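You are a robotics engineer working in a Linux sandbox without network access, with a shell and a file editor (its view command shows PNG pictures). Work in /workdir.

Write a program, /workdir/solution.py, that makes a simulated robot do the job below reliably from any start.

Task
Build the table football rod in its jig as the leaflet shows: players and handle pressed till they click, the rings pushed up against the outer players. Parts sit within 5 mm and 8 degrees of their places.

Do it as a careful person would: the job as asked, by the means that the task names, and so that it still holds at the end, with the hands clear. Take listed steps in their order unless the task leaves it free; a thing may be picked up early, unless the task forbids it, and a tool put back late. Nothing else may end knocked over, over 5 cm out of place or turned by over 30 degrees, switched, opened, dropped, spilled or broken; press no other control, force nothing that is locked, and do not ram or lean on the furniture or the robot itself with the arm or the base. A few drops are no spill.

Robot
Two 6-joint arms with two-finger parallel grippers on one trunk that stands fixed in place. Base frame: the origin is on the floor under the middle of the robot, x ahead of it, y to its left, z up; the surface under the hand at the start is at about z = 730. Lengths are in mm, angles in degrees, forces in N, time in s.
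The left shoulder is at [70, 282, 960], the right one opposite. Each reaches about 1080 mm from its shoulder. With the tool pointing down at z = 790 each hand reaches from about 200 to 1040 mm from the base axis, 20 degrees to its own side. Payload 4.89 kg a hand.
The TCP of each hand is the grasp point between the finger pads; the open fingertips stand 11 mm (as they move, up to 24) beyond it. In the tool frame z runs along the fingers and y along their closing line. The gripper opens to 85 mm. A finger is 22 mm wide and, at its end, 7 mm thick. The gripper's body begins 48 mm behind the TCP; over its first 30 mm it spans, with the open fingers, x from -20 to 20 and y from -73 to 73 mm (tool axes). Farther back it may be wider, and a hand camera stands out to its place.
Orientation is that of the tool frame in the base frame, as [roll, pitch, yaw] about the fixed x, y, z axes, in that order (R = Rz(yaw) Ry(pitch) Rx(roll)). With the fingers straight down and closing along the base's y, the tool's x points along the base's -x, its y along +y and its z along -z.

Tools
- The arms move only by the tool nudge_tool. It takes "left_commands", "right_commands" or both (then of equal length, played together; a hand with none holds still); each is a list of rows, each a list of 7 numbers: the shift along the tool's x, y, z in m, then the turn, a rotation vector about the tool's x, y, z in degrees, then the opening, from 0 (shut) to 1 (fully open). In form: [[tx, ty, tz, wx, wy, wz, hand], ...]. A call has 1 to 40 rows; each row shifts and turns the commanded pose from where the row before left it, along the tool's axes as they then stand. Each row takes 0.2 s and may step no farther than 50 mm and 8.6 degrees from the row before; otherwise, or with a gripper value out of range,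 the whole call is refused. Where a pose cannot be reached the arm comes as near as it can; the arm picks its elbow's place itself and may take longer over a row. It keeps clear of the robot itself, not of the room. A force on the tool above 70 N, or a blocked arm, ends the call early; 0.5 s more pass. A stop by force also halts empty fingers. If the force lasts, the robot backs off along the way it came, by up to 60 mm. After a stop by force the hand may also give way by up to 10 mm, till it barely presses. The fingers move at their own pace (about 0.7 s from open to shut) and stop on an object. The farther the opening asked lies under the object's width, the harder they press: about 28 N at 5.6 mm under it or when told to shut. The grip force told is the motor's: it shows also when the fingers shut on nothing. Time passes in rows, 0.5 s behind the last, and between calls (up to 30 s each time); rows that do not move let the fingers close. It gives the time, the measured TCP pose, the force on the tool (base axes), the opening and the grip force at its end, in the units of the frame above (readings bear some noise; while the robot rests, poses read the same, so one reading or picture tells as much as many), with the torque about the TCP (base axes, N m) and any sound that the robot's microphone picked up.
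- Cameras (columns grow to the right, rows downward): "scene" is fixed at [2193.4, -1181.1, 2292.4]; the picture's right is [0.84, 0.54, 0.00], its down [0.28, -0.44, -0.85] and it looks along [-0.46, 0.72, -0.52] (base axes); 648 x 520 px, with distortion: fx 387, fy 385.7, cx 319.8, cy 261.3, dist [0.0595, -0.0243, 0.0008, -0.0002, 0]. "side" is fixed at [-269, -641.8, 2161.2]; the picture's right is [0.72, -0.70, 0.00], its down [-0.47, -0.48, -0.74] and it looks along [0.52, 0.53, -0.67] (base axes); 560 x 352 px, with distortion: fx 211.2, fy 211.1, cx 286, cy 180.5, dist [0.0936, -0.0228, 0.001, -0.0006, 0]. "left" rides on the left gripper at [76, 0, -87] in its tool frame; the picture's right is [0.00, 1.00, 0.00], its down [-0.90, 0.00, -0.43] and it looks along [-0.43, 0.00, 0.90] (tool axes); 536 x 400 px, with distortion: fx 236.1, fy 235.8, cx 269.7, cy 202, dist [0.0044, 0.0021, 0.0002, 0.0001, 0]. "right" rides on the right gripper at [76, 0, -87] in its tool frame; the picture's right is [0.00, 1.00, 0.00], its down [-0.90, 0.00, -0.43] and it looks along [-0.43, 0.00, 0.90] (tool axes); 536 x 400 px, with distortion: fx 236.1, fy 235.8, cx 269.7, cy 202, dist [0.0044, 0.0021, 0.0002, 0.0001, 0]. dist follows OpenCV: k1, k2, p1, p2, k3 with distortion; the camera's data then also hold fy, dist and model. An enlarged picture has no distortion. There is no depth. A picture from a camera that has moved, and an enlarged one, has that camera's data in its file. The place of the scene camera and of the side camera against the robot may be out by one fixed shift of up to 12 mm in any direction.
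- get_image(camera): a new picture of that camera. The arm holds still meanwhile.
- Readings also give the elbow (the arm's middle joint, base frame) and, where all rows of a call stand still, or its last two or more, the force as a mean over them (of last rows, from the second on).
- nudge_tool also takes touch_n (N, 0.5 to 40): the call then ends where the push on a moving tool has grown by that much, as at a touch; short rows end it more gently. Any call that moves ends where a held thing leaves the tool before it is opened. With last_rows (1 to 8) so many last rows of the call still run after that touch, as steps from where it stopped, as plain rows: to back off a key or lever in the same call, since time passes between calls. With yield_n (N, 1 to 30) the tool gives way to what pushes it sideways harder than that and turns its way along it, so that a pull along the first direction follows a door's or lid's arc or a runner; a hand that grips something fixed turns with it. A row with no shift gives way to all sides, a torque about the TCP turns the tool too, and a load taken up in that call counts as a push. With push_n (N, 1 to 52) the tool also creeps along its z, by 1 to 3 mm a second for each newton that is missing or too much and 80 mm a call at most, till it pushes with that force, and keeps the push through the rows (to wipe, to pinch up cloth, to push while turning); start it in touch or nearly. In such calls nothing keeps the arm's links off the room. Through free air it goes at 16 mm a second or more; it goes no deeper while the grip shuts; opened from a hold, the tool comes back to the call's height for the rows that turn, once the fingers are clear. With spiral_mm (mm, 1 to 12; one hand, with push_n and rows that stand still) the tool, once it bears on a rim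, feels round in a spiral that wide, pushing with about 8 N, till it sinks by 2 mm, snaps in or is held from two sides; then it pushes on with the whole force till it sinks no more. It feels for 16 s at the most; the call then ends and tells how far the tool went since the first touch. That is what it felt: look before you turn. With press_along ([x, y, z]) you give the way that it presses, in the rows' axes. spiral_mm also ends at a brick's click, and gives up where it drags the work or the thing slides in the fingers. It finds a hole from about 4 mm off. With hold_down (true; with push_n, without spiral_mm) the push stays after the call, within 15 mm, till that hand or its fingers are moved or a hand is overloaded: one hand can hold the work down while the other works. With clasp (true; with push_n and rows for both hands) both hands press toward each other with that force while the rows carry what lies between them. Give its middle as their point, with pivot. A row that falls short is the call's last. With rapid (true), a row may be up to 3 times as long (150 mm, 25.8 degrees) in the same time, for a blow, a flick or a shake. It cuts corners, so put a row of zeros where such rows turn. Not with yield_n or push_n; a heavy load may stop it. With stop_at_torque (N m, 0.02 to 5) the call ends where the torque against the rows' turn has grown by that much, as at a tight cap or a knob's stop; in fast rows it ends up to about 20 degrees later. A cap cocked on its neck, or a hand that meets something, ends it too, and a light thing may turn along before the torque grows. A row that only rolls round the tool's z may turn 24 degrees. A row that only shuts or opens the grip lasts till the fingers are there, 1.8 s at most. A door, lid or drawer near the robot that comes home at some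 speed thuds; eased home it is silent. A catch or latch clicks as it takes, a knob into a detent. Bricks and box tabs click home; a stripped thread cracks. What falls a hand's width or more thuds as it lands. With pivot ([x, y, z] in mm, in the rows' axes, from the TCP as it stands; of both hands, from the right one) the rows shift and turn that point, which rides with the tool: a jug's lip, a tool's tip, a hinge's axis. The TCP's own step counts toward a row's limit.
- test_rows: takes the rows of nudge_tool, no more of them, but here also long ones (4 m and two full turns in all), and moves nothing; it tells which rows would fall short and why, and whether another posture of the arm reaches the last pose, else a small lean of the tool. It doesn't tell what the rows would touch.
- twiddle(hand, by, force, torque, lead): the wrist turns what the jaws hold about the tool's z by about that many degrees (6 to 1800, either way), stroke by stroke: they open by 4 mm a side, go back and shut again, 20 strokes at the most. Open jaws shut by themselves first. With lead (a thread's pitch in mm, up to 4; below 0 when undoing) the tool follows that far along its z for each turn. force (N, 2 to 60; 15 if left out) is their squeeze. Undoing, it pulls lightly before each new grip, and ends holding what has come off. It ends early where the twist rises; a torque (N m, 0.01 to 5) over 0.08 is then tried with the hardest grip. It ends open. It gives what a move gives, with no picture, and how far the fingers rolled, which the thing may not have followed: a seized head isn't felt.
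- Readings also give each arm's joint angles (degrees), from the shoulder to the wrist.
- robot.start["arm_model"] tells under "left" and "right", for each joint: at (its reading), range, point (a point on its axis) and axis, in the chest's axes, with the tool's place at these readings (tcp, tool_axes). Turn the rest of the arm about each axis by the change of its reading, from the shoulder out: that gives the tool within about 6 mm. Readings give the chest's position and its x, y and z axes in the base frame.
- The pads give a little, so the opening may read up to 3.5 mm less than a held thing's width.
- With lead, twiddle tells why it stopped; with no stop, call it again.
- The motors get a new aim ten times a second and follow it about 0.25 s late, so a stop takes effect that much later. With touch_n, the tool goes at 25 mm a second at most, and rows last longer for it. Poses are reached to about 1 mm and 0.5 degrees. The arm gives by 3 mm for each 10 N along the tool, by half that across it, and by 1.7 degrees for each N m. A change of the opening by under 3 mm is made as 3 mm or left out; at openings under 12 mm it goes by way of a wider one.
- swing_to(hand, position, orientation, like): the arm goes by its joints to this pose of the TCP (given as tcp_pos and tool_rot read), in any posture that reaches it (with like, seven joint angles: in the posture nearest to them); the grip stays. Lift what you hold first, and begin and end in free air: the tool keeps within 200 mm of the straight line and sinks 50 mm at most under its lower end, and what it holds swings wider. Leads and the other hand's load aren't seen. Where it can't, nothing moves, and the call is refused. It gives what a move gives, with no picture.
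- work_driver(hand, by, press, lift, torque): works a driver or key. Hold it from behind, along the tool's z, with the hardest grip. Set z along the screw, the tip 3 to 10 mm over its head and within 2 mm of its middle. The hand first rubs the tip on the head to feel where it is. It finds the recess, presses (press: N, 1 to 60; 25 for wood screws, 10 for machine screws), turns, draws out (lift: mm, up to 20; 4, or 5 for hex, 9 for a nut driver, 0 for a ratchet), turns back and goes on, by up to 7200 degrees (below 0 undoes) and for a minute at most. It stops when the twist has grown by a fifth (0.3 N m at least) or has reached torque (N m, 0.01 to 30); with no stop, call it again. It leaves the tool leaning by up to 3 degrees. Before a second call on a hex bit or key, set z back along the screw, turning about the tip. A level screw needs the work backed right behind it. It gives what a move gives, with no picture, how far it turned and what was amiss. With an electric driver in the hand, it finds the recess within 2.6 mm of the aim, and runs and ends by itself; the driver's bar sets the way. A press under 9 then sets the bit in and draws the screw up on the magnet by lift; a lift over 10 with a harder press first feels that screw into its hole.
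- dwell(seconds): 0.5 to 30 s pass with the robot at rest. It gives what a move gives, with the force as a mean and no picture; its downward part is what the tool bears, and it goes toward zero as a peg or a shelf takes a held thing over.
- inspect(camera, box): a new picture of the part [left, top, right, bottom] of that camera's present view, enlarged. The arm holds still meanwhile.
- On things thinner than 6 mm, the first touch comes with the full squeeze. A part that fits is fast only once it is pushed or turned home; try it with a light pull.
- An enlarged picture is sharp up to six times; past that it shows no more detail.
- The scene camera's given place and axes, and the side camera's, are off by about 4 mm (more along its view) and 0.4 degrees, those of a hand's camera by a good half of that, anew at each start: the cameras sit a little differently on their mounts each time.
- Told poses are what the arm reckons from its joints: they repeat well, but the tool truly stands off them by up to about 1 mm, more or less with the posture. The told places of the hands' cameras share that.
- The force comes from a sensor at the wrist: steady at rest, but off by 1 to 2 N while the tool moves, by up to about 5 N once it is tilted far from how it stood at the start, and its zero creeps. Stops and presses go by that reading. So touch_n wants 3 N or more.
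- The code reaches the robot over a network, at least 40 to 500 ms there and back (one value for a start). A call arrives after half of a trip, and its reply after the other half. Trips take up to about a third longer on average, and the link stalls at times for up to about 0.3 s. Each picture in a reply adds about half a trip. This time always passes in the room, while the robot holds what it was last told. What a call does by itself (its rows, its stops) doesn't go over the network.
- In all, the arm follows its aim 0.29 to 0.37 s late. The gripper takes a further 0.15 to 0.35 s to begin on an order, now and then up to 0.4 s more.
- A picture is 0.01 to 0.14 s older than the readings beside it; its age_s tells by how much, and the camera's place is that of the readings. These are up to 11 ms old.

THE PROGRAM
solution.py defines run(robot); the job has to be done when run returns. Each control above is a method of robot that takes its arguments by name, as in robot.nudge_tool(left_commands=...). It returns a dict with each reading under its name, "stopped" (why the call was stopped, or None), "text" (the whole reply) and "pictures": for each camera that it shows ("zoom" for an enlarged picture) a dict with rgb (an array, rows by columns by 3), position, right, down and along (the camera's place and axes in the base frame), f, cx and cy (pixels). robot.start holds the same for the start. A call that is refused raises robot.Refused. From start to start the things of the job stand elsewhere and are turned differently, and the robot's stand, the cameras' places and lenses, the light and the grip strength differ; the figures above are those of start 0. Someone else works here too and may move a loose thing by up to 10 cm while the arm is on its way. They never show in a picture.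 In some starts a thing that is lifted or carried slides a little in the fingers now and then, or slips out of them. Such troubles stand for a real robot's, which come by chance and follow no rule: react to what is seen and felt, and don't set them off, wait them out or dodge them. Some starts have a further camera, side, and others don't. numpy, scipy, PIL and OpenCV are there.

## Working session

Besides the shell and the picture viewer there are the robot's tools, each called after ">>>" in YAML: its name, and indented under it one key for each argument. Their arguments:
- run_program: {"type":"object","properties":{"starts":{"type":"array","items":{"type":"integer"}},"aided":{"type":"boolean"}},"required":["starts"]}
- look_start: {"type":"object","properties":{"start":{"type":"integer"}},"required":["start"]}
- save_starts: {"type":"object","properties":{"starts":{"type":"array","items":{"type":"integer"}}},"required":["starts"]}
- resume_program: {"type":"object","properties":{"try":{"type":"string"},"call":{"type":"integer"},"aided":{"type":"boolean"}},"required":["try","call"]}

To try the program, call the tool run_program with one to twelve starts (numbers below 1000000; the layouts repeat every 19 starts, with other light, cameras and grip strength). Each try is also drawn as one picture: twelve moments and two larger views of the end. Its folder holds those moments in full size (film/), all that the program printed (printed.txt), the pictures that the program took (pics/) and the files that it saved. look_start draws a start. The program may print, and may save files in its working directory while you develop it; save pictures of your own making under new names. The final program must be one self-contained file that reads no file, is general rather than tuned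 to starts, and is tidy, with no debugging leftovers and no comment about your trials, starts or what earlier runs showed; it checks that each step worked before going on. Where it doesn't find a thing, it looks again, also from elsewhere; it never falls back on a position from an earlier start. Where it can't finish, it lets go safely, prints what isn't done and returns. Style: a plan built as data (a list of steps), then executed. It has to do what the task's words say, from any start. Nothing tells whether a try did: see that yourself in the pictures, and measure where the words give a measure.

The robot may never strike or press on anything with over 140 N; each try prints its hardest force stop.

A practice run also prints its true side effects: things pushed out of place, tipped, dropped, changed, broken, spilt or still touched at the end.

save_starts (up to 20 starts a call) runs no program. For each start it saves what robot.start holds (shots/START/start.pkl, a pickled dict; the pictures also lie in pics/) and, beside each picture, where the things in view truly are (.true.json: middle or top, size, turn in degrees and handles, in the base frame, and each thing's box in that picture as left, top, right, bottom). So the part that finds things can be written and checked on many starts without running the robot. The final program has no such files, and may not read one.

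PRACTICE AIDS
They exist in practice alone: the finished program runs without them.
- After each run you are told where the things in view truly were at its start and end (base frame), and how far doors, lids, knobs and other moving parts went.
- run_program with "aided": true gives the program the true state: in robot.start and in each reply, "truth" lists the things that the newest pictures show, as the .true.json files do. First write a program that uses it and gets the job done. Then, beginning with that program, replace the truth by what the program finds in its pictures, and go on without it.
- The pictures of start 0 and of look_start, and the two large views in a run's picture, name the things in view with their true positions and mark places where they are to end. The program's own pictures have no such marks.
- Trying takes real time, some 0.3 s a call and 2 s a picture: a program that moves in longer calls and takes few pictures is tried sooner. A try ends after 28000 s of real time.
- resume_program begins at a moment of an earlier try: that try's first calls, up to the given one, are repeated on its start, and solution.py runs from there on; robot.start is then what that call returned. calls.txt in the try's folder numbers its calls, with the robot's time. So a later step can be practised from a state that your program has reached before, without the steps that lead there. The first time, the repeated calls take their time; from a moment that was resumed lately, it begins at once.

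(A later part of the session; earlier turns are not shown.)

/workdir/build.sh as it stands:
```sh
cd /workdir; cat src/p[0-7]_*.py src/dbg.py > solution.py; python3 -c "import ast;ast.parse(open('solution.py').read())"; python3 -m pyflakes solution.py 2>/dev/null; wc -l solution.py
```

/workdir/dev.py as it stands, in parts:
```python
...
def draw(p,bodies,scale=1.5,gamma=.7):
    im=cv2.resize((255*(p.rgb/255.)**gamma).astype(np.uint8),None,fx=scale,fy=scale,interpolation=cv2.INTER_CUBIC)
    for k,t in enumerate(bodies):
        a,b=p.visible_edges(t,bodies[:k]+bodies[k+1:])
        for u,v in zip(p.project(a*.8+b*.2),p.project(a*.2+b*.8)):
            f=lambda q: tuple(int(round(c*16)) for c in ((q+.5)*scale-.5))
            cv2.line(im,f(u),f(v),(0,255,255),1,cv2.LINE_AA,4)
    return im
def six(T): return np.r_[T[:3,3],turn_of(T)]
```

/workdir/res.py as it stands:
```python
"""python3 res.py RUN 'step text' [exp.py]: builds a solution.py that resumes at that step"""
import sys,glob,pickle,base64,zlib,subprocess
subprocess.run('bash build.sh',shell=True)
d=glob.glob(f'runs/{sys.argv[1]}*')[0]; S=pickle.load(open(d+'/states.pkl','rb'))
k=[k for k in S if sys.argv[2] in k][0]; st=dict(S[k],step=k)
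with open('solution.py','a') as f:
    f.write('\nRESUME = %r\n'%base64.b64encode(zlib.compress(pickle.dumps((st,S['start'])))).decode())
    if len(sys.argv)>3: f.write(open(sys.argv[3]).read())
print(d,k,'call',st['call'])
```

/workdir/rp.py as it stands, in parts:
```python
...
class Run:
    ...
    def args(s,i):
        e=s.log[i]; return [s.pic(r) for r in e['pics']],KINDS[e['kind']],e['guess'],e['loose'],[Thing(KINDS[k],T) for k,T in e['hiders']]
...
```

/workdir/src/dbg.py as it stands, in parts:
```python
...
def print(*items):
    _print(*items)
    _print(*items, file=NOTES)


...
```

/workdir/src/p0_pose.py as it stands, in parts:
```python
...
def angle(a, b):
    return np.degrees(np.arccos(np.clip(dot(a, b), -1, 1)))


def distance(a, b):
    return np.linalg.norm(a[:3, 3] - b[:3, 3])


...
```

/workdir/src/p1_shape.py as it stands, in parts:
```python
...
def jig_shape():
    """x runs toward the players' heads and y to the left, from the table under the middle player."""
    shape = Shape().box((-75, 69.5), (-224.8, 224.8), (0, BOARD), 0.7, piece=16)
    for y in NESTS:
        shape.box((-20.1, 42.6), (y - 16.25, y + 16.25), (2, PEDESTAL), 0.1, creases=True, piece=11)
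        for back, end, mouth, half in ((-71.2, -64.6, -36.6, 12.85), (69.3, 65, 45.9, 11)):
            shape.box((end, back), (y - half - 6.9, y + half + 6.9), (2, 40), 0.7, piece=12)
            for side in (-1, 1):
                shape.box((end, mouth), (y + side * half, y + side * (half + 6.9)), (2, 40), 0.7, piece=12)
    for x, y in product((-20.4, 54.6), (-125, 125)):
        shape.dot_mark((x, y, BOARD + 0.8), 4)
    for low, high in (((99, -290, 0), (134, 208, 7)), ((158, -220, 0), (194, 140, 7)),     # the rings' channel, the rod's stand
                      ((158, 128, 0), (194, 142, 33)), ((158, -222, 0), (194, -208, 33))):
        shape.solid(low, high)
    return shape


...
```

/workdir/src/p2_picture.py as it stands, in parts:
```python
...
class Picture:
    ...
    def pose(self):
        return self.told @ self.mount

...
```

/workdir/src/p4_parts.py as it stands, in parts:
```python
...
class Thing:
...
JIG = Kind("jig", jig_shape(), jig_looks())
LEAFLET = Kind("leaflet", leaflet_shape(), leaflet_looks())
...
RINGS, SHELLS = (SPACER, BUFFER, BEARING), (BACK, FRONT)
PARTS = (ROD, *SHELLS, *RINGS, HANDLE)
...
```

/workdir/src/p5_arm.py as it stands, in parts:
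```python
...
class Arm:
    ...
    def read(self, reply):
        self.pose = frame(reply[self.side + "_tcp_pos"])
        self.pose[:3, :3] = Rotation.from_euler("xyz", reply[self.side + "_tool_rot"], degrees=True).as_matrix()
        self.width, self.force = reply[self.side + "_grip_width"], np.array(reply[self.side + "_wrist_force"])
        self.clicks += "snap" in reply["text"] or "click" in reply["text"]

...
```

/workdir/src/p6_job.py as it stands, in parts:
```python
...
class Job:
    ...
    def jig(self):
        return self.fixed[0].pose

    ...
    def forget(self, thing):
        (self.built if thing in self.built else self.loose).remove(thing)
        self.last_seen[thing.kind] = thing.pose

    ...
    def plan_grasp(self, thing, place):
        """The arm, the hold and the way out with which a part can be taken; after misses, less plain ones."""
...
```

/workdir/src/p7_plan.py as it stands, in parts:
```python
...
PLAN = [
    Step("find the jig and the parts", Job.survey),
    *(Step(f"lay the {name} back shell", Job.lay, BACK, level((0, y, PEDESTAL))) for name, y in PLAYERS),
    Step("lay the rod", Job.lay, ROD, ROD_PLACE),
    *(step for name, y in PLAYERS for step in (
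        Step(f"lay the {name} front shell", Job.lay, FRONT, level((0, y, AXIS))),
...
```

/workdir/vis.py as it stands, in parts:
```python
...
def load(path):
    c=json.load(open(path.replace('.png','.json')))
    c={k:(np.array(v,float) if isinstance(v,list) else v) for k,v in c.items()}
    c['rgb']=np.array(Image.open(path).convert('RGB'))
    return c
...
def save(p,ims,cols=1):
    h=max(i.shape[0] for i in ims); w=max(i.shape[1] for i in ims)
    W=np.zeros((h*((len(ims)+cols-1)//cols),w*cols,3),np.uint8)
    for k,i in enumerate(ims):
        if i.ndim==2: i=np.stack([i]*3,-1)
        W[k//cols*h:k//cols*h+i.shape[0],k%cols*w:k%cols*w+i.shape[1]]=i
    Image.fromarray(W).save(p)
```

```bash
cd /workdir && sed -n '135,183p;280,300p' runs/026_start13/notes.txt | cut -c1-170
```

```text
STEP thread the left spacer
look spacer (0.8 0.5 -0.2 | 0.0 0.0 0.6) 0.93
look spacer (-0.2 0.0 0.3 | 0.0 0.0 0.1) 0.96
grasp left (621.8 154.9 766.8 | -127.1 127.3 0.2) 29.70 at (621.2 149.5 749.8 | 0.0 0.0 89.8)
      TRUE spacer [526.0, 242.0, 774.0] -2.00 90 [758.0, 789.0]
load spacer (-0.6 -0.0 -0.4 | -0.0 -0.0 -0.1) 0.92 wide (-0.3 -0.0 -0.8 | -0.0 0.2 -0.1) 0.92
rod (-0.2 0.1 -0.0 | 0.0 0.0 0.0) 0.86
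enter 0 0 False (12.8 0.2 0.2 | 0.0 0.3 0.0) [0.0 -0.1 -0.1]
slide False (-0.6 -0.3 0.0 | 0.0 -0.1 -0.1) [-0.8 4.6 0.3]
      TRUE spacer [526.0, 172.0, 774.0] 0.00 90 [758.0, 789.0]
gap spacer (0.2 -0.0 -0.3 | -0.0 -0.0 -0.0) 0.94 0.81
AT call 253 cpu 29.15
STEP thread the left buffer
look buffer (1.4 1.3 1.6 | 0.0 0.0 -0.7) 0.91
look buffer (-0.1 -0.2 0.1 | 0.0 0.0 0.0) 0.86
grasp left (622.0 -73.5 767.3 | 127.1 -126.9 -0.1) 32.10 at (621.8 -73.4 751.5 | 0.0 0.0 90.1)
      TRUE buffer [526.0, 251.0, 775.0] 40.00 90 [758.0, 792.0]
load buffer (1.1 0.3 -2.2 | 0.0 -0.5 -0.1) 0.62 wide (1.1 0.3 -2.2 | 0.0 -0.5 -0.1) 0.72
rod (0.1 0.0 -0.0 | 0.0 0.0 0.0) 0.99
enter 0 0 True (0.8 0.8 -0.6 | -0.1 -0.1 -0.1) [0.1 1.1 0.1]
      TRUE buffer [525.0, 237.0, 777.0] -23.00 90 [760.0, 794.0]
load buffer (0.3 -0.3 0.6 | 0.0 -1.0 -0.0) 0.77 wide (0.3 -0.3 0.6 | 0.0 -1.0 -0.0) 0.89
load buffer (-0.4 0.1 -0.3 | 0.0 0.3 -0.1) 0.77 wide (0.2 0.2 -1.5 | 0.0 1.3 -0.0) 0.76
rod (1.9 -0.1 -0.0 | 0.0 0.0 0.0) 0.99
enter 0 0 True (-1.1 -0.4 0.3 | -0.1 -0.3 0.1) [-0.6 1.2 0.8]
load buffer (0.5 0.1 0.2 | -0.0 -0.1 -0.1) 0.75 wide (-0.2 0.1 0.6 | -0.0 -5.5 -0.0) 0.56
      TRUE buffer [526.0, 246.0, 776.0] -61.00 90 [759.0, 793.0]
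load buffer (-0.0 -0.4 0.1 | 0.0 0.1 -0.1) 0.79 wide (-0.1 -0.4 0.2 | 0.0 0.2 -0.1) 0.79
rod (1.7 0.6 -0.0 | 0.0 0.0 0.0) 0.86
enter 1 0 True (-1.3 0.9 -0.4 | 0.2 0.0 -0.1) [-0.5 0.6 -0.2]
load buffer (-0.1 0.2 -0.0 | 0.0 -0.1 -0.0) 0.83 wide (0.1 0.2 -0.1 | -0.0 -0.6 -0.0) 0.87
load buffer (0.3 -0.0 -0.0 | 0.0 0.1 -0.0) 0.81 wide (0.3 0.0 -0.1 | -0.0 0.2 -0.0) 0.81
rod (1.5 0.4 -0.0 | 0.0 0.0 0.0) 0.99
enter -1 0 True (-0.9 -0.8 0.2 | 0.2 -0.0 -0.0) [0.5 1.3 0.9]
load buffer (0.0 0.1 0.1 | 0.0 -0.2 -0.1) 0.76 wide (0.1 0.1 0.1 | 0.0 -0.7 -0.0) 0.84
load buffer (0.1 0.0 -0.0 | 0.0 0.0 -0.1) 0.77 wide (0.0 0.0 -0.0 | -0.0 0.1 -0.1) 0.78
rod (1.7 0.4 -0.0 | 0.0 0.0 0.0) 0.95
enter 0 1 True (-1.3 -0.3 -1.3 | -0.3 -0.1 0.0) [0.2 1.3 0.6]
load buffer (-0.2 -0.2 -0.0 | 0.0 -0.6 -0.0) 0.79 wide (-0.2 -0.2 -0.0 | 0.0 -0.6 -0.0) 0.88
load buffer (-0.1 -0.1 -0.2 | -0.0 0.3 -0.0) 0.79 wide (0.1 -0.1 -0.6 | 0.0 0.9 -0.0) 0.80
rod (1.8 0.3 -0.0 | 0.0 0.0 0.0) 0.95
enter 0 -1 False (12.4 0.4 1.7 | 0.1 0.1 0.1) [-0.2 1.0 -1.7]
      TRUE buffer [526.0, 223.0, 775.0] -64.00 89 [758.0, 792.0]
load buffer (0.2 0.3 0.1 | 0.0 -0.1 0.1) 0.81 wide (0.1 0.2 0.3 | 0.0 -0.3 0.0) 0.85
slide True (-2.6 -0.4 0.1 | 0.1 -0.5 0.1) [0.7 0.8 -0.5]
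      TRUE buffer [526.0, 192.0, 774.0] -176.00 90 [757.0, 791.0]
gap buffer (0.6 -0.3 -1.6 | -0.1 -0.6 -0.0) 0.92 0.81
AT call 298 cpu 32.85
STEP thread the right spacer
      TRUE rod handle [526.0, -374.0, 774.0] 41.00 90 [757.0, 790.0]
gap handle (-0.9 0.8 -1.2 | 0.0 0.1 -0.0) 0.88 0.00
AT call 433 cpu 41.97
STEP press the handle home
gap handle (-0.8 0.9 -1.6 | 0.0 0.1 -0.2) 0.85 0.00
pushed (5.4 0.6 -0.2 | -0.0 -0.2 0.0)
      CALL 441 700.50 None heard: snap
pressed (6.6 0.5 -0.5 | -0.1 -0.3 0.0)
gap handle (-2.2 0.8 -2.0 | 0.0 0.1 0.0) 0.96 0.00
AT call 447 cpu 42.32
STEP push the right rings up
gap bearing (0.0 -0.5 -0.7 | -0.3 -0.1 -0.1) 0.53 0.86
AT call 449 cpu 42.50
STEP push the left rings up
gap buffer (4.4 0.4 -1.6 | -0.1 -0.6 -0.1) 0.79 0.82
pushed (10.2 -0.1 -0.1 | 0.1 -0.1 -0.0)
pressed (10.2 -0.1 -0.1 | 0.1 -0.1 -0.0)
gap buffer (0.4 0.7 -1.7 | -0.1 -0.6 -0.1) 0.94 0.78
The rod is built.
```

```bash
cd /workdir && cat > off.py <<'E'
from dev import *
import pickle
def note(*a): pass
for f in sorted(glob.glob('/workdir/src/p[5-7]_*.py')): exec(compile(open(f).read(),f,'exec'))
KINDS={k.name:k for k in (JIG,LEAFLET,*PARTS)}
def offjob(st):
    job=Job.__new__(Job); job.last_seen={}; job.misses=0
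    for name in ("fixed","built","loose"): setattr(job,name,[Thing(KINDS[k],p.copy()) for k,p in st[name]])
    job.arm_for=lambda *a: 'arm'
    return job
E
cat > t10.py <<'E'
from off import *
seen=set()
for d in sorted(glob.glob('runs/02[2-7]_start*')):
    n=int(d.split('start')[1])%19
    if not os.path.exists(d+'/states.pkl') or n in seen: continue
    S=pickle.load(open(d+'/states.pkl','rb'))
    if 'lay the left back shell' not in S: continue
    seen.add(n); job=offjob(S['lay the left back shell']); job.loose.sort(key=lambda t:-t.pose[1,3]); out=[]; t0=time.time()
    for s in PLAN:
        if s.action in (Job.lay,Job.thread):
            th=[t for t in job.loose if t.kind is s.kind][0]; job.forget(th)
            if th.kind in SHELLS: th.pose[2,3]=job.jig[2,3]
            try:
                _,hold,way=job.plan_grasp(th,s.place); sl=angle(way[0][:3,2],np.array([0,0,-1.]))
                out.append('%s:%.0f%s%s'%(s.kind.name[:2],hold.cost,'/%.0f'%sl if sl>2 else '','>%d,%d'%tuple((way[2]-way[1])[:2,3]) if distance(way[1],way[2])>1 else ''))
            except Trouble: out.append(s.kind.name+':NONE')
            job.built.append(Thing(s.kind,job.jig@s.place))
    print(n,'%.1fs'%(time.time()-t0),' '.join(out),flush=True)
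E
python3 t10.py
```

```text
4 2.5s ba:0 ba:0 ba:0 ro:0/12 fr:0 fr:0 fr:0 sp:0 bu:0 sp:0 bu:0 be:0 ha:0
5 25.8s ba:0 ba:0 ba:0 rod:NONE fr:0 fr:0 fr:0 sp:0 bu:0 sp:0 bu:0 be:0 ha:0
7 25.1s ba:0 ba:0 ba:0 rod:NONE fr:0 fr:0 fr:4>-35,0 sp:0 bu:0 sp:0 bu:0 be:0 ha:0
10 26.0s ba:0 ba:0 ba:0 rod:NONE fr:0 fr:0 fr:0 sp:0 bu:0 sp:0 bu:0 be:0 ha:0
12 2.4s ba:0 ba:0 ba:0 ro:0/12 fr:0 fr:0 fr:0 sp:0 bu:0 sp:0 bu:0 be:0 ha:0
13 25.5s ba:0 ba:0 ba:0 rod:NONE fr:0 fr:0 fr:4>-24,24 sp:0 bu:0 sp:0 bu:0 be:0 ha:0
8 25.9s ba:0 ba:0 ba:0 rod:NONE fr:0 fr:0 fr:0 sp:0 bu:0 sp:0 bu:0 be:0 ha:0
9 25.4s ba:0 ba:0 ba:0 rod:NONE fr:0 fr:0 fr:2 sp:0 bu:0 sp:0 bu:0 be:0 ha:0
11 2.4s ba:0 ba:0 ba:0 ro:0/12 fr:0 fr:0 fr:0 sp:0 bu:0 sp:0 bu:0 be:0 ha:0
14 2.4s ba:0 ba:0 ba:0 ro:0/12 fr:0 fr:0 fr:0 sp:0 bu:0 sp:0 bu:0 be:0 ha:0
15 2.4s ba:0 ba:0 ba:0 ro:0/12 fr:0 fr:0 fr:0 sp:0 bu:0 sp:0 bu:0 be:0 ha:0
17 25.4s ba:0 ba:0 ba:0 rod:NONE fr:0 fr:0 fr:0 sp:0 bu:0 sp:0 bu:0 be:0 ha:0
18 2.4s ba:0 ba:0 ba:0 ro:0/12 fr:4 fr:0 fr:0 sp:0 bu:0 sp:0 bu:0 be:0 ha:0
0 25.2s ba:0 ba:0 ba:0 rod:NONE fr:0 fr:0 fr:0 sp:0 bu:0 sp:0 bu:0 be:0 ha:0
1 2.4s ba:0 ba:9/15 ba:0 ro:0/12 fr:0 fr:0 fr:0 sp:0 bu:0 sp:0 bu:0 be:0 ha:0
2 25.1s ba:0 ba:0 ba:0 rod:NONE fr:0 fr:4 fr:0 sp:0 bu:0 sp:0 bu:0 be:0 ha:0
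3 25.7s ba:0 ba:0 ba:0 rod:NONE fr:0 fr:0 fr:0 sp:0 bu:0 sp:0 bu:0 be:0 ha:0
```

```bash
cd /workdir && sed -i 's/(194, 142, 33)/(194, 142, 27)/; s/(194, -208, 33)/(194, -208, 27)/' src/p1_shape.py && python3 t10.py && bash build.sh
```

```text
4 2.5s ba:0 ba:0 ba:0 ro:0/12 fr:0 fr:0 fr:0 sp:0 bu:0 sp:0 bu:0 be:0 ha:0
5 2.4s ba:0 ba:0 ba:0 ro:0/12 fr:0 fr:0 fr:0 sp:0 bu:0 sp:0 bu:0 be:0 ha:0
7 2.7s ba:0 ba:0 ba:0 ro:0/12 fr:0 fr:0 fr:4>-35,0 sp:0 bu:0 sp:0 bu:0 be:0 ha:0
10 2.4s ba:0 ba:0 ba:0 ro:0/12 fr:0 fr:0 fr:0 sp:0 bu:0 sp:0 bu:0 be:0 ha:0
12 2.4s ba:0 ba:0 ba:0 ro:0/12 fr:0 fr:0 fr:0 sp:0 bu:0 sp:0 bu:0 be:0 ha:0
13 2.7s ba:0 ba:0 ba:0 ro:0/12 fr:0 fr:0 fr:4>-24,24 sp:0 bu:0 sp:0 bu:0 be:0 ha:0
8 2.4s ba:0 ba:0 ba:0 ro:0/12 fr:0 fr:0 fr:0 sp:0 bu:0 sp:0 bu:0 be:0 ha:0
9 2.5s ba:0 ba:0 ba:0 ro:0/12 fr:0 fr:0 fr:2 sp:0 bu:0 sp:0 bu:0 be:0 ha:0
11 2.4s ba:0 ba:0 ba:0 ro:0/12 fr:0 fr:0 fr:0 sp:0 bu:0 sp:0 bu:0 be:0 ha:0
14 2.4s ba:0 ba:0 ba:0 ro:0/12 fr:0 fr:0 fr:0 sp:0 bu:0 sp:0 bu:0 be:0 ha:0
15 2.4s ba:0 ba:0 ba:0 ro:0/12 fr:0 fr:0 fr:0 sp:0 bu:0 sp:0 bu:0 be:0 ha:0
17 2.3s ba:0 ba:0 ba:0 ro:0/12 fr:0 fr:0 fr:0 sp:0 bu:0 sp:0 bu:0 be:0 ha:0
18 2.5s ba:0 ba:0 ba:0 ro:0/12 fr:4 fr:0 fr:0 sp:0 bu:0 sp:0 bu:0 be:0 ha:0
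0 2.4s ba:0 ba:0 ba:0 ro:0/12 fr:0 fr:0 fr:0 sp:0 bu:0 sp:0 bu:0 be:0 ha:0
1 2.5s ba:0 ba:9/15 ba:0 ro:0/12 fr:0 fr:0 fr:0 sp:0 bu:0 sp:0 bu:0 be:0 ha:0
2 2.5s ba:0 ba:0 ba:0 ro:0/12 fr:0 fr:4 fr:0 sp:0 bu:0 sp:0 bu:0 be:0 ha:0
3 2.5s ba:0 ba:0 ba:0 ro:0/12 fr:0 fr:0 fr:0 sp:0 bu:0 sp:0 bu:0 be:0 ha:0
1568 solution.py
```

```bash
cd /workdir && python3 res.py 026_start12 'lay the right back'
```

```text
1568 solution.py
runs/026_start12 lay the right back shell call 91
```

>>> resume_program:
  try: "026_start12"
  call: 91
  aided: true

```text
start 12: the program ran to its end; ended at 848 s after 444 calls; force stops 0; side effects: none; picture: runs/030_start12/film.png
truly, at the start (base frame, mm): player back shell middle [468.0, 264.0, 739.0], turned -123.0 degrees; player back shell middle [434.0, -75.0, 739.0], turned -169.0 degrees; player back shell middle [538.0, -362.0, 739.0], turned 45.0 degrees; football rod middle [731.0, -80.0, 758.0], turned 0.0 degrees; spacer middle [672.0, 74.0, 749.0], turned 0.0 degrees; buffer middle [672.0, -74.0, 751.0], turned 91.0 degrees; spacer middle [672.0, 149.0, 749.0], turned 0.0 degrees; buffer middle [672.0, -139.0, 751.0], turned -90.0 degrees; bearing middle [672.0, 5.0, 753.0], turned 180.0 degrees; player front shell middle [660.0, 278.0, 737.0], turned 84.0 degrees; player front shell middle [422.0, 67.0, 737.0], turned -125.0 degrees; player front shell middle [514.0, -508.0, 737.0], turned -110.0 degrees; rod handle middle [672.0, -255.0, 750.0], turned -2.0 degrees; leaflet middle [896.0, -113.0, 863.0], turned -84.0 degrees
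truly, at the end (base frame, mm): player back shell middle [556.0, 149.0, 770.0], turned -90.0 degrees; player back shell middle [556.0, -230.0, 770.0], turned -90.0 degrees; player back shell middle [557.0, -39.0, 770.0], turned -90.0 degrees; football rod middle [575.0, -73.0, 775.0], turned -180.0 degrees; spacer middle [575.0, 173.0, 774.0], turned 179.0 degrees; buffer middle [576.0, -273.0, 774.0], turned 4.0 degrees; spacer middle [576.0, -253.0, 774.0], turned 0.0 degrees; buffer middle [575.0, 193.0, 774.0], turned 179.0 degrees; bearing middle [575.0, -297.0, 774.0], turned 180.0 degrees; player front shell middle [556.0, -230.0, 782.0], turned -90.0 degrees; player front shell middle [556.0, 149.0, 782.0], turned -90.0 degrees; player front shell middle [557.0, -39.0, 782.0], turned -90.0 degrees; rod handle middle [576.0, -373.0, 774.0], turned 0.0 degrees; wash nozzle middle [470.0, -890.0, 746.0], turned -90.0 degrees
The rod is built.
```

```bash
cd /workdir && cut -c1-190 runs/030_start12/notes.txt | head -150
```

```text
AT call 91 cpu 0.67 MB 102
STEP lay the right back shell
   looks back shell (393.3 -129.9 744.3 | 5.6 -3.3 -39.7) 0.88
examine back shell (393.6 -128.9 749.5 | 0.0 0.0 -40.0) -> (393.5 -129.8 747.6 | -158.1 51.4 -5.6) 0.71
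look back shell (-0.4 0.3 -0.4 | -0.0 0.2 -0.0) 0.76
look back shell (0.3 -0.1 0.7 | 0.0 0.0 0.2) 0.76
grasp right (382.3 -120.0 759.7 | 55.6 171.0 3.5) 29.60 hold (-15.0 -0.0 -12.6 | 0.0 0.0 180.0) 80
      TRUE player back shell [400.0, -4.0, 959.0] -10.00 105 [894.0, 1024.0]
hand over (1.2 0.0 0.2 | -0.0 0.7 0.4) 0.53 hold (8.2 0.0 28.9 | 0.0 150.0 0.0)
grasp left (400.1 12.5 946.2 | 79.6 -79.4 61.6) 35.70 hold (8.2 0.0 28.9 | 0.0 150.0 0.0) 0
      TRUE player back shell [461.0, 319.0, 739.0] -92.00 0 [730.0, 748.0]
   looks back shell (458.1 318.3 742.9 | 0.8 -2.5 -3.6) 0.91
examine back shell (460.5 319.6 749.5 | 0.0 0.0 0.2) -> (460.1 320.0 745.1 | 179.8 -3.2 -3.7) 0.62
look back shell (1.0 0.2 0.3 | 0.0 -0.0 -0.3) 0.71
look back shell (-0.4 -0.2 0.4 | 0.0 0.0 0.1) 0.71
grasp left (446.4 320.2 757.7 | -2.9 -177.8 -0.1) 28.10 hold (-15.0 -0.0 -12.6 | 0.0 0.0 180.0) 80
      TRUE player back shell [402.0, 5.0, 961.0] 0.00 76 [896.0, 1025.0]
hand over (3.1 0.3 0.8 | 0.0 -0.4 0.1) 0.49 hold (8.2 0.0 28.9 | 0.0 150.0 0.0)
grasp right (401.6 -14.3 943.2 | -80.1 -80.4 -61.0) 33.80 hold (8.2 0.0 28.9 | 0.0 150.0 0.0) 0
      TRUE player back shell [457.0, -360.0, 739.0] 90.00 180 [730.0, 748.0]
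   looks back shell (455.0 -360.2 745.1 | -1.1 -10.6 1.1) 0.86
examine back shell (460.7 -359.6 749.5 | 0.0 0.0 -0.1) -> (456.5 -359.7 747.3 | -179.8 0.0 0.4) 0.74
look back shell (1.1 0.2 1.4 | 0.0 -0.0 0.0) 0.84
look back shell (-1.1 -0.2 -1.3 | 0.0 0.0 0.0) 0.82
grasp right (441.4 -359.9 759.2 | 0.2 -179.8 -0.3) 28.10 hold (-15.0 -0.0 -12.6 | 0.0 0.0 180.0) 80
hand over (0.9 -0.1 0.6 | 0.0 -2.2 0.4) 0.75 hold (8.2 0.0 28.9 | 0.0 150.0 0.0)
grasp left (400.6 14.4 946.7 | 81.8 -81.6 60.4) 33.80 hold (8.2 0.0 28.9 | 0.0 150.0 0.0) 0
   looks back shell (458.5 320.7 742.7 | -1.1 -0.8 -1.7) 0.90
examine back shell (460.7 320.6 749.5 | 0.0 0.0 0.1) -> (460.2 322.1 729.9 | 0.1 0.2 0.1) 0.65
look back shell (0.2 0.0 -0.0 | 0.0 0.0 0.1) 0.66
look back shell (0.2 -0.3 -0.0 | 0.0 0.0 -0.1) 0.72
grasp left (446.1 322.3 756.1 | 0.2 -180.0 -0.0) 28.10 hold (-15.0 0.0 26.6 | 0.0 180.0 0.0) 0.00
      TRUE player back shell [557.0, -229.0, 795.0] -91.00 0 [786.0, 804.0]
load back shell (0.6 1.3 -0.2 | 0.0 -0.2 -0.4) 0.76 wide (1.5 1.3 -1.2 | 0.0 -1.6 -0.3) 0.72
target (0.1 0.2 -0.1 | -0.0 0.0 -0.0) 0.69
seat (-0.1 0.5 -0.0 | 0.3 -0.3 -0.2) [0.1 -0.8 1.2]
      TRUE player back shell [556.0, -230.0, 770.0] -90.00 0 [761.0, 779.0]
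confirm back shell (-0.4 -0.3 0.2 | -0.0 -0.9 -0.9) 0.66
AT call 241 cpu 25.15 MB 372
STEP lay the rod
look rod (-0.4 -0.4 0.2 | 0.0 0.0 -0.1) 0.97
look rod (-0.0 -0.2 -0.3 | 0.0 0.0 -0.1) 0.97
grasp right (728.7 -80.1 770.4 | 121.0 121.2 13.1) 15.60 hold (-0.0 0.0 14.0 | 0.0 180.0 0.0) 0.00
      TRUE football rod [575.0, -75.0, 800.0] -177.00 90 [786.0, 813.0]
load rod (0.1 0.1 0.1 | -0.0 -0.1 0.0) 0.85 wide (0.3 0.2 0.3 | -0.0 -1.0 -0.1) 0.84
target (-0.0 -0.3 -0.1 | -0.0 -0.0 0.0) 0.81
seat (0.0 -0.2 0.5 | -0.1 0.2 -0.0) [0.1 -0.7 -3.6]
      TRUE football rod [576.0, -75.0, 775.0] 180.00 90 [762.0, 787.0]
confirm rod (-0.2 -0.2 -1.0 | -0.0 0.0 -0.1) 0.79
AT call 263 cpu 27.05 MB 372
STEP lay the left front shell
look front shell (1.1 1.1 -0.0 | 0.0 0.0 0.2) 0.70
look front shell (0.1 0.1 0.0 | 0.0 0.0 0.0) 0.71
grasp left (409.2 77.6 756.2 | 53.5 171.6 -0.3) 28.10 hold (-15.0 0.0 26.6 | 0.0 180.0 0.0) 0.00
      TRUE player front shell [556.0, 109.0, 803.0] -90.00 5 [791.0, 815.0]
load front shell (0.5 0.7 -3.0 | 0.0 3.4 -0.1) 0.59 wide (0.5 0.7 -3.0 | 0.0 3.4 -0.1) 0.73
target (0.8 -0.5 0.0 | -0.0 -0.0 0.2) 0.72
seat (-0.5 -0.4 -1.2 | -0.1 -0.1 -0.0) [-0.9 -0.3 1.5]
      TRUE player front shell [556.0, 149.0, 783.0] -89.00 1 [775.0, 791.0]
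confirm front shell (-0.8 -0.3 0.3 | -0.0 0.4 -0.2) 0.56
AT call 284 cpu 28.70 MB 372
STEP press the left player shut
press from 1.28
      CALL 293 505.30 None heard: snap
press True -0.22
AT call 299 cpu 28.76 MB 372
STEP lay the middle front shell
look front shell (-0.2 -0.3 0.0 | 0.0 0.0 -0.3) 0.85
look front shell (-0.3 -0.0 -0.0 | 0.0 0.0 -0.3) 0.80
grasp right (499.8 -503.0 756.4 | 31.2 177.2 0.1) 28.10 hold (-15.0 0.0 26.6 | 0.0 180.0 0.0) 0.00
      TRUE player front shell [556.0, -82.0, 806.0] -90.00 0 [798.0, 813.0]
load front shell (0.4 -0.2 0.1 | -0.0 -0.3 0.1) 0.83 wide (0.4 -0.2 0.1 | -0.0 -0.4 0.1) 0.86
target (0.3 0.3 0.0 | -0.0 0.0 0.0) 0.79
seat (-0.5 0.1 -1.4 | 0.1 -0.2 0.1) [0.7 -0.9 0.4]
      TRUE player front shell [557.0, -40.0, 783.0] -90.00 1 [775.0, 791.0]
confirm front shell (0.1 0.2 1.4 | 0.0 -0.9 0.1) 0.69
AT call 320 cpu 30.63 MB 372
STEP press the middle player shut
press from 1.24
      CALL 329 547.60 None heard: snap
press True 0.14
AT call 335 cpu 30.69 MB 372
STEP lay the right front shell
look front shell (-0.8 -0.4 -0.0 | 0.0 0.0 0.2) 0.88
look front shell (-0.0 0.1 -0.0 | 0.0 0.0 -0.0) 0.92
grasp left (675.8 277.6 756.7 | 9.6 179.7 -0.2) 28.10 hold (-15.0 -0.0 26.6 | -180.0 0.0 0.0) 1.00
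      TRUE player front shell [558.0, -188.0, 805.0] -89.00 0 [798.0, 812.0]
load front shell (0.7 0.5 -0.2 | -0.0 -0.0 0.5) 0.77 wide (0.6 0.5 -0.4 | -0.0 0.1 0.5) 0.79
target (-0.4 -0.3 -0.1 | 0.0 -0.0 -0.0) 0.70
seat (0.1 0.3 -1.4 | -0.2 -0.1 0.3) [-0.2 -0.3 2.1]
      TRUE player front shell [556.0, -231.0, 783.0] -90.00 1 [775.0, 791.0]
confirm front shell (-0.3 -0.3 -0.2 | 0.0 -0.6 -0.1) 0.78
AT call 369 cpu 33.52 MB 372
STEP press the right player shut
press from 1.29
      CALL 379 620.30 None heard: snap
press True -0.21
AT call 385 cpu 33.61 MB 372
STEP thread the left spacer
look spacer (0.1 -0.3 -0.8 | 0.0 0.0 0.3) 0.94
look spacer (0.0 -0.0 -0.2 | 0.0 0.0 0.0) 0.93
grasp left (671.0 81.1 764.7 | -127.4 126.7 0.0) 29.60 hold (5.5 0.0 16.8 | 0.0 180.0 0.0) 0.00
      TRUE spacer [575.0, 242.0, 775.0] -2.00 90 [760.0, 791.0]
load spacer (-0.2 -0.1 -0.1 | -0.0 -0.0 -0.0) 0.89 wide (-0.1 -0.1 -0.3 | -0.0 0.1 -0.0) 0.89
rod (0.1 0.0 -0.0 | -0.0 -0.0 0.0) 0.98
enter 0 0 False (11.8 -0.1 -0.1 | 0.0 -0.1 -0.2) [1.1 0.2 -0.4]
slide False (0.5 -0.3 -0.5 | 0.0 -0.0 -0.1) [0.7 -0.5 0.4]
      TRUE spacer [575.0, 173.0, 774.0] 160.00 90 [759.0, 789.0]
gap spacer (0.7 0.4 0.1 | -0.0 -0.1 0.2) 0.97 0.68
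AT call 405 cpu 35.51 MB 372
STEP thread the left buffer
look buffer (1.8 1.1 0.6 | 0.0 0.0 0.6) 0.91
look buffer (-0.1 0.2 0.0 | 0.0 0.0 0.2) 0.88
grasp left (671.1 -137.6 766.3 | -127.6 126.7 -0.1) 31.90 hold (-0.0 0.0 15.6 | 0.0 180.0 0.0) 0.00
      TRUE buffer [576.0, 250.0, 775.0] 40.00 90 [758.0, 792.0]
load buffer (-0.1 -0.1 -0.4 | 0.0 -0.3 0.1) 0.81 wide (0.0 -0.1 -0.7 | -0.0 -0.7 0.1) 0.82
rod (1.7 -0.0 -0.0 | -0.0 -0.0 0.0) 0.99
enter 0 0 False (11.5 -0.4 0.3 | -0.5 0.1 0.1) [0.6 0.8 0.1]
      TRUE buffer [575.0, 225.0, 775.0] 2.00 90 [758.0, 792.0]
load buffer (-0.3 0.3 -0.1 | -0.0 -0.2 0.0) 0.83 wide (-0.3 0.3 -0.2 | 0.0 -0.4 0.0) 0.84
slide False (0.2 -0.7 0.2 | -0.3 0.0 0.1) [1.5 1.7 1.2]
      TRUE buffer [576.0, 192.0, 774.0] 0.00 90 [757.0, 791.0]
gap buffer (-0.4 0.2 -1.2 | 0.5 -0.1 -0.1) 0.73 0.75
AT call 426 cpu 38.21 MB 372
STEP thread the right spacer
look spacer (-2.4 1.0 1.8 | 0.0 0.0 0.7) 0.89
look spacer (0.0 0.1 0.2 | 0.0 0.0 0.1) 0.86
grasp right (671.7 143.0 765.5 | 127.4 127.0 -0.4) 29.60 hold (5.5 0.0 16.8 | 0.0 180.0 0.0) 0.00
      TRUE spacer [575.0, -392.0, 775.0] -1.00 90 [757.0, 794.0]
load spacer (0.5 0.0 0.3 | -0.0 -0.0 -0.1) 0.84 wide (0.3 0.0 0.6 | -0.0 -0.4 -0.1) 0.84
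rod (-0.1 1.1 -0.0 | -0.0 -0.0 0.0) 0.91
enter 0 0 False (12.5 -0.2 0.5 | -0.2 0.2 0.0) [0.2 0.1 -0.6]
slide False (0.5 -0.6 -0.3 | -0.1 0.0 0.0) [0.5 -1.7 -1.3]
      TRUE spacer [576.0, 176.0, 774.0] 180.00 90 [759.0, 789.0]
      TRUE spacer [576.0, -253.0, 774.0] -1.00 90 [756.0, 792.0]
      TRUE buffer [576.0, 196.0, 774.0] 0.00 90 [757.0, 791.0]
gap spacer (-0.1 -0.3 -0.2 | 0.2 0.1 -0.0) 0.96 0.75
AT call 448 cpu 40.18 MB 372
STEP thread the right buffer
look buffer (-0.1 0.5 0.6 | 0.0 0.0 -1.1) 0.92
look buffer (0.0 0.0 0.4 | 0.0 0.0 0.1) 0.87
grasp right (671.8 -74.1 766.0 | 127.3 127.1 0.2) 32.30 hold (-0.0 0.0 15.6 | 0.0 180.0 0.0) 0.00
      TRUE buffer [576.0, -401.0, 775.0] 135.00 90 [758.0, 792.0]
load buffer (-0.5 -0.0 -0.3 | -0.0 -0.2 -0.0) 0.79 wide (-0.4 -0.0 -0.5 | 0.0 -0.3 -0.0) 0.80
rod (-2.1 0.8 -0.0 | -0.0 -0.0 0.0) 0.99
enter 0 0 False (12.0 0.7 -0.0 | 0.1 0.1 0.0) [0.5 -0.3 -0.7]
      TRUE buffer [576.0, -375.0, 775.0] 133.00 90 [758.0, 792.0]
load buffer (0.0 -0.1 -0.2 | -0.0 0.0 0.0) 0.71 wide (0.1 -0.1 -0.3 | -0.0 0.0 0.0) 0.71
slide False (-0.4 -0.6 -0.5 | 0.1 -0.0 0.0) [0.3 -0.6 0.6]
      TRUE buffer [576.0, -274.0, 774.0] 1.00 90 [757.0, 791.0]
```

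```bash
cd /workdir && cat > t11.py <<'E'
from rp import *
R=Run('030_start12'); ims=[]
idx=[i for i,e in enumerate(R.log) if len(e['pics'])==3]
groups=[idx[k:k+11] for k in range(0,len(idx),11)]
for g in groups:
    for i in g: e=R.log[i]; print(i,six(e['guess']),'->',six(e['out'][0]),round(e['out'][1],2))
    print()
    best=max(g[8:],key=lambda i:R.log[i]['out'][1])
    pics,kind,_,_,hid=R.args(best)
    for p in pics: ims.append(draw(p,[Thing(kind,R.log[best]['out'][0])],1.0))
vis.save('v/a.png',ims,3); print(pics[0].rgb.shape)
E
python3 t11.py
```

```text
0 [ 393.93 -129.39  737.34    5.6    -3.3   -39.73] -> [ 394.47 -129.24  733.59   -5.38   -2.15  -36.58] 0.48
1 [ 396.9  -125.75  739.92   48.71  -18.84  -36.57] -> [ 397.56 -125.3   735.95   36.63  -16.8   -35.25] 0.44
2 [ 397.78 -124.53  745.06   91.55  -34.13  -28.89] -> [ 397.77 -124.12  746.01  137.97  -45.47  -16.69] 0.54
3 [ 396.05 -126.45  749.76  133.71  -48.99  -15.68] -> [ 396.42 -126.01  748.82  154.86  -51.27   -9.68] 0.62
4 [ 392.73 -130.38  751.26 -164.05   59.33   -4.94] -> [ 393.39 -129.88  747.76 -157.6    51.26   -6.7 ] 0.71
5 [ 389.76 -134.02  748.68 -122.88   43.84  -22.58] -> [ 391.97 -131.6   748.07 -144.56   46.7   -13.27] 0.64
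6 [ 388.89 -135.24  743.54  -80.49   28.12  -33.23] -> [ 390.46 -133.9   742.75  -52.75   14.92  -36.31] 0.32
7 [ 390.61 -133.32  738.84  -37.55   12.38  -38.67] -> [ 393.08 -131.63  736.4   -27.09    3.98  -36.46] 0.41
8 [ 393.39 -129.88  747.76 -157.6    51.26   -6.7 ] -> [ 393.55 -129.82  747.59 -158.09   51.36   -5.55] 0.71
9 [ 391.97 -131.6   748.07 -144.56   46.7   -13.27] -> [ 392.65 -130.84  747.53 -150.18   48.71  -10.35] 0.64
10 [ 396.42 -126.01  748.82  154.86  -51.27   -9.68] -> [ 396.4  -125.99  748.81  155.08  -51.35   -9.56] 0.61

14 [458.4  318.34 735.88   0.79  -2.51  -3.56] -> [459.64 319.53 729.91  -0.88   0.4   -2.04] 0.6
15 [458.62 323.25 738.    45.77  -3.78  -2.39] -> [460.62 323.91 735.5   33.63  -3.63  -0.94] 0.43
16 [458.52 325.24 742.98  90.74  -4.78  -0.82] -> [460.33 325.77 743.23 130.73  -4.9    5.01] 0.43
17 [458.18 323.13 747.89 135.71  -5.44   1.23] -> [460.28 322.82 746.61 159.64  -2.45  -4.45] 0.59
18 [ 457.78  318.16  749.87 -179.08    5.57   -3.93] -> [ 460.11  319.74  745.21 -177.53    3.05    3.61] 0.61
19 [ 457.57  313.25  747.74 -134.13    2.96   -4.68] -> [ 459.91  316.03  746.37 -154.57    2.55    2.16] 0.51
20 [457.66 311.27 742.77 -89.16   0.82  -4.76] -> [ 460.15  313.69  743.86 -133.69    1.78   -4.1 ] 0.46
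21 [458.   313.37 737.85 -44.19  -0.98  -4.36] -> [459.91 313.55 734.42 -31.71  -1.04  -4.81] 0.37
22 [ 460.11  319.74  745.21 -177.53    3.05    3.61] -> [460.12 319.98 745.09 179.84  -3.23  -3.68] 0.62
23 [459.64 319.53 729.91  -0.88   0.4   -2.04] -> [459.63 319.48 729.87  -1.05   0.47  -2.03] 0.61
24 [460.28 322.82 746.61 159.64  -2.45  -4.45] -> [460.3  322.48 746.36 161.7   -2.33  -4.48] 0.59

28 [ 456.24 -360.36  738.26   -1.07  -10.63    1.08] -> [ 457.41 -359.5   735.4     1.82   -7.4    -0.01] 0.49
29 [ 455.78 -355.37  740.18   43.79   -9.64    5.19] -> [ 457.26 -355.91  736.24   33.79   -7.      0.74] 0.42
30 [ 454.83 -353.24  745.     88.64   -7.48    9.17] -> [ 455.45 -350.86  747.39  120.5    -5.04   11.4 ] 0.44
31 [ 453.95 -355.21  749.9   133.45   -3.89   12.99] -> [ 456.22 -357.97  747.99  168.77   -0.53    2.01] 0.67
32 [ 453.66 -360.12  752.02  178.15    1.69   16.57] -> [ 456.51 -359.67  747.32 -179.73   -0.02    0.35] 0.74
33 [ 454.12 -365.1   750.11 -135.59   -6.48  -12.03] -> [ 455.97 -364.79  750.96 -145.92   -3.21   -5.28] 0.47
34 [ 455.07 -367.24  745.28  -90.79   -9.22   -7.52] -> [ 455.42 -366.05  747.45 -126.82   -5.48  -12.31] 0.43
35 [ 455.95 -365.27  740.38  -45.94  -10.51   -3.15] -> [ 457.21 -363.82  738.57  -37.36   -9.02   -2.37] 0.42
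36 [ 456.51 -359.67  747.32 -179.73   -0.02    0.35] -> [ 456.5  -359.66  747.31 -179.79    0.      0.38] 0.74
37 [ 456.22 -357.97  747.99  168.77   -0.53    2.01] -> [ 456.23 -358.5   747.92  171.72   -0.69    1.66] 0.64
38 [ 457.41 -359.5   735.4     1.82   -7.4    -0.01] -> [ 457.44 -359.48  735.45    1.97   -7.24   -0.02] 0.49

42 [458.56 320.54 735.65  -1.14  -0.77  -1.73] -> [460.23 322.1  729.92  -0.14   0.24   0.16] 0.67
43 [458.68 325.53 737.61  43.86  -1.41  -1.33] -> [460.83 324.83 733.5   23.59  -2.49  -0.49] 0.47
44 [458.68 327.68 742.51  88.85  -1.96  -0.75] -> [460.84 327.6  741.23 107.39  -3.11   4.83] 0.39
45 [458.55 325.73 747.5  133.85  -2.41   0.07] -> [460.7  326.32 745.87 149.96   0.34  -2.88] 0.53
46 [458.37 320.82 749.65 178.84  -2.7    1.21] -> [ 460.71  321.79  745.66 -175.98   -0.52    4.59] 0.61
47 [ 458.25  315.84  747.7  -136.12    1.67   -1.76] -> [ 460.53  317.4   746.63 -148.14   -0.43    2.78] 0.54
48 [458.25 313.69 742.79 -91.13   0.75  -1.97] -> [ 460.2   313.13  747.44 -125.11   -1.17   -5.01] 0.38
49 [458.38 315.64 737.8  -46.13  -0.05  -1.95] -> [460.67 316.02 734.56 -31.47  -1.08  -2.57] 0.4
50 [460.23 322.1  729.92  -0.14   0.24   0.16] -> [460.24 322.11 729.94   0.08   0.17   0.13] 0.65
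51 [ 460.71  321.79  745.66 -175.98   -0.52    4.59] -> [ 460.7   321.9   745.59 -176.91   -0.61    4.46] 0.62
52 [ 460.53  317.4   746.63 -148.14   -0.43    2.78] -> [ 460.57  317.49  746.63 -148.47   -0.5     2.82] 0.52

(396, 536, 3)
```

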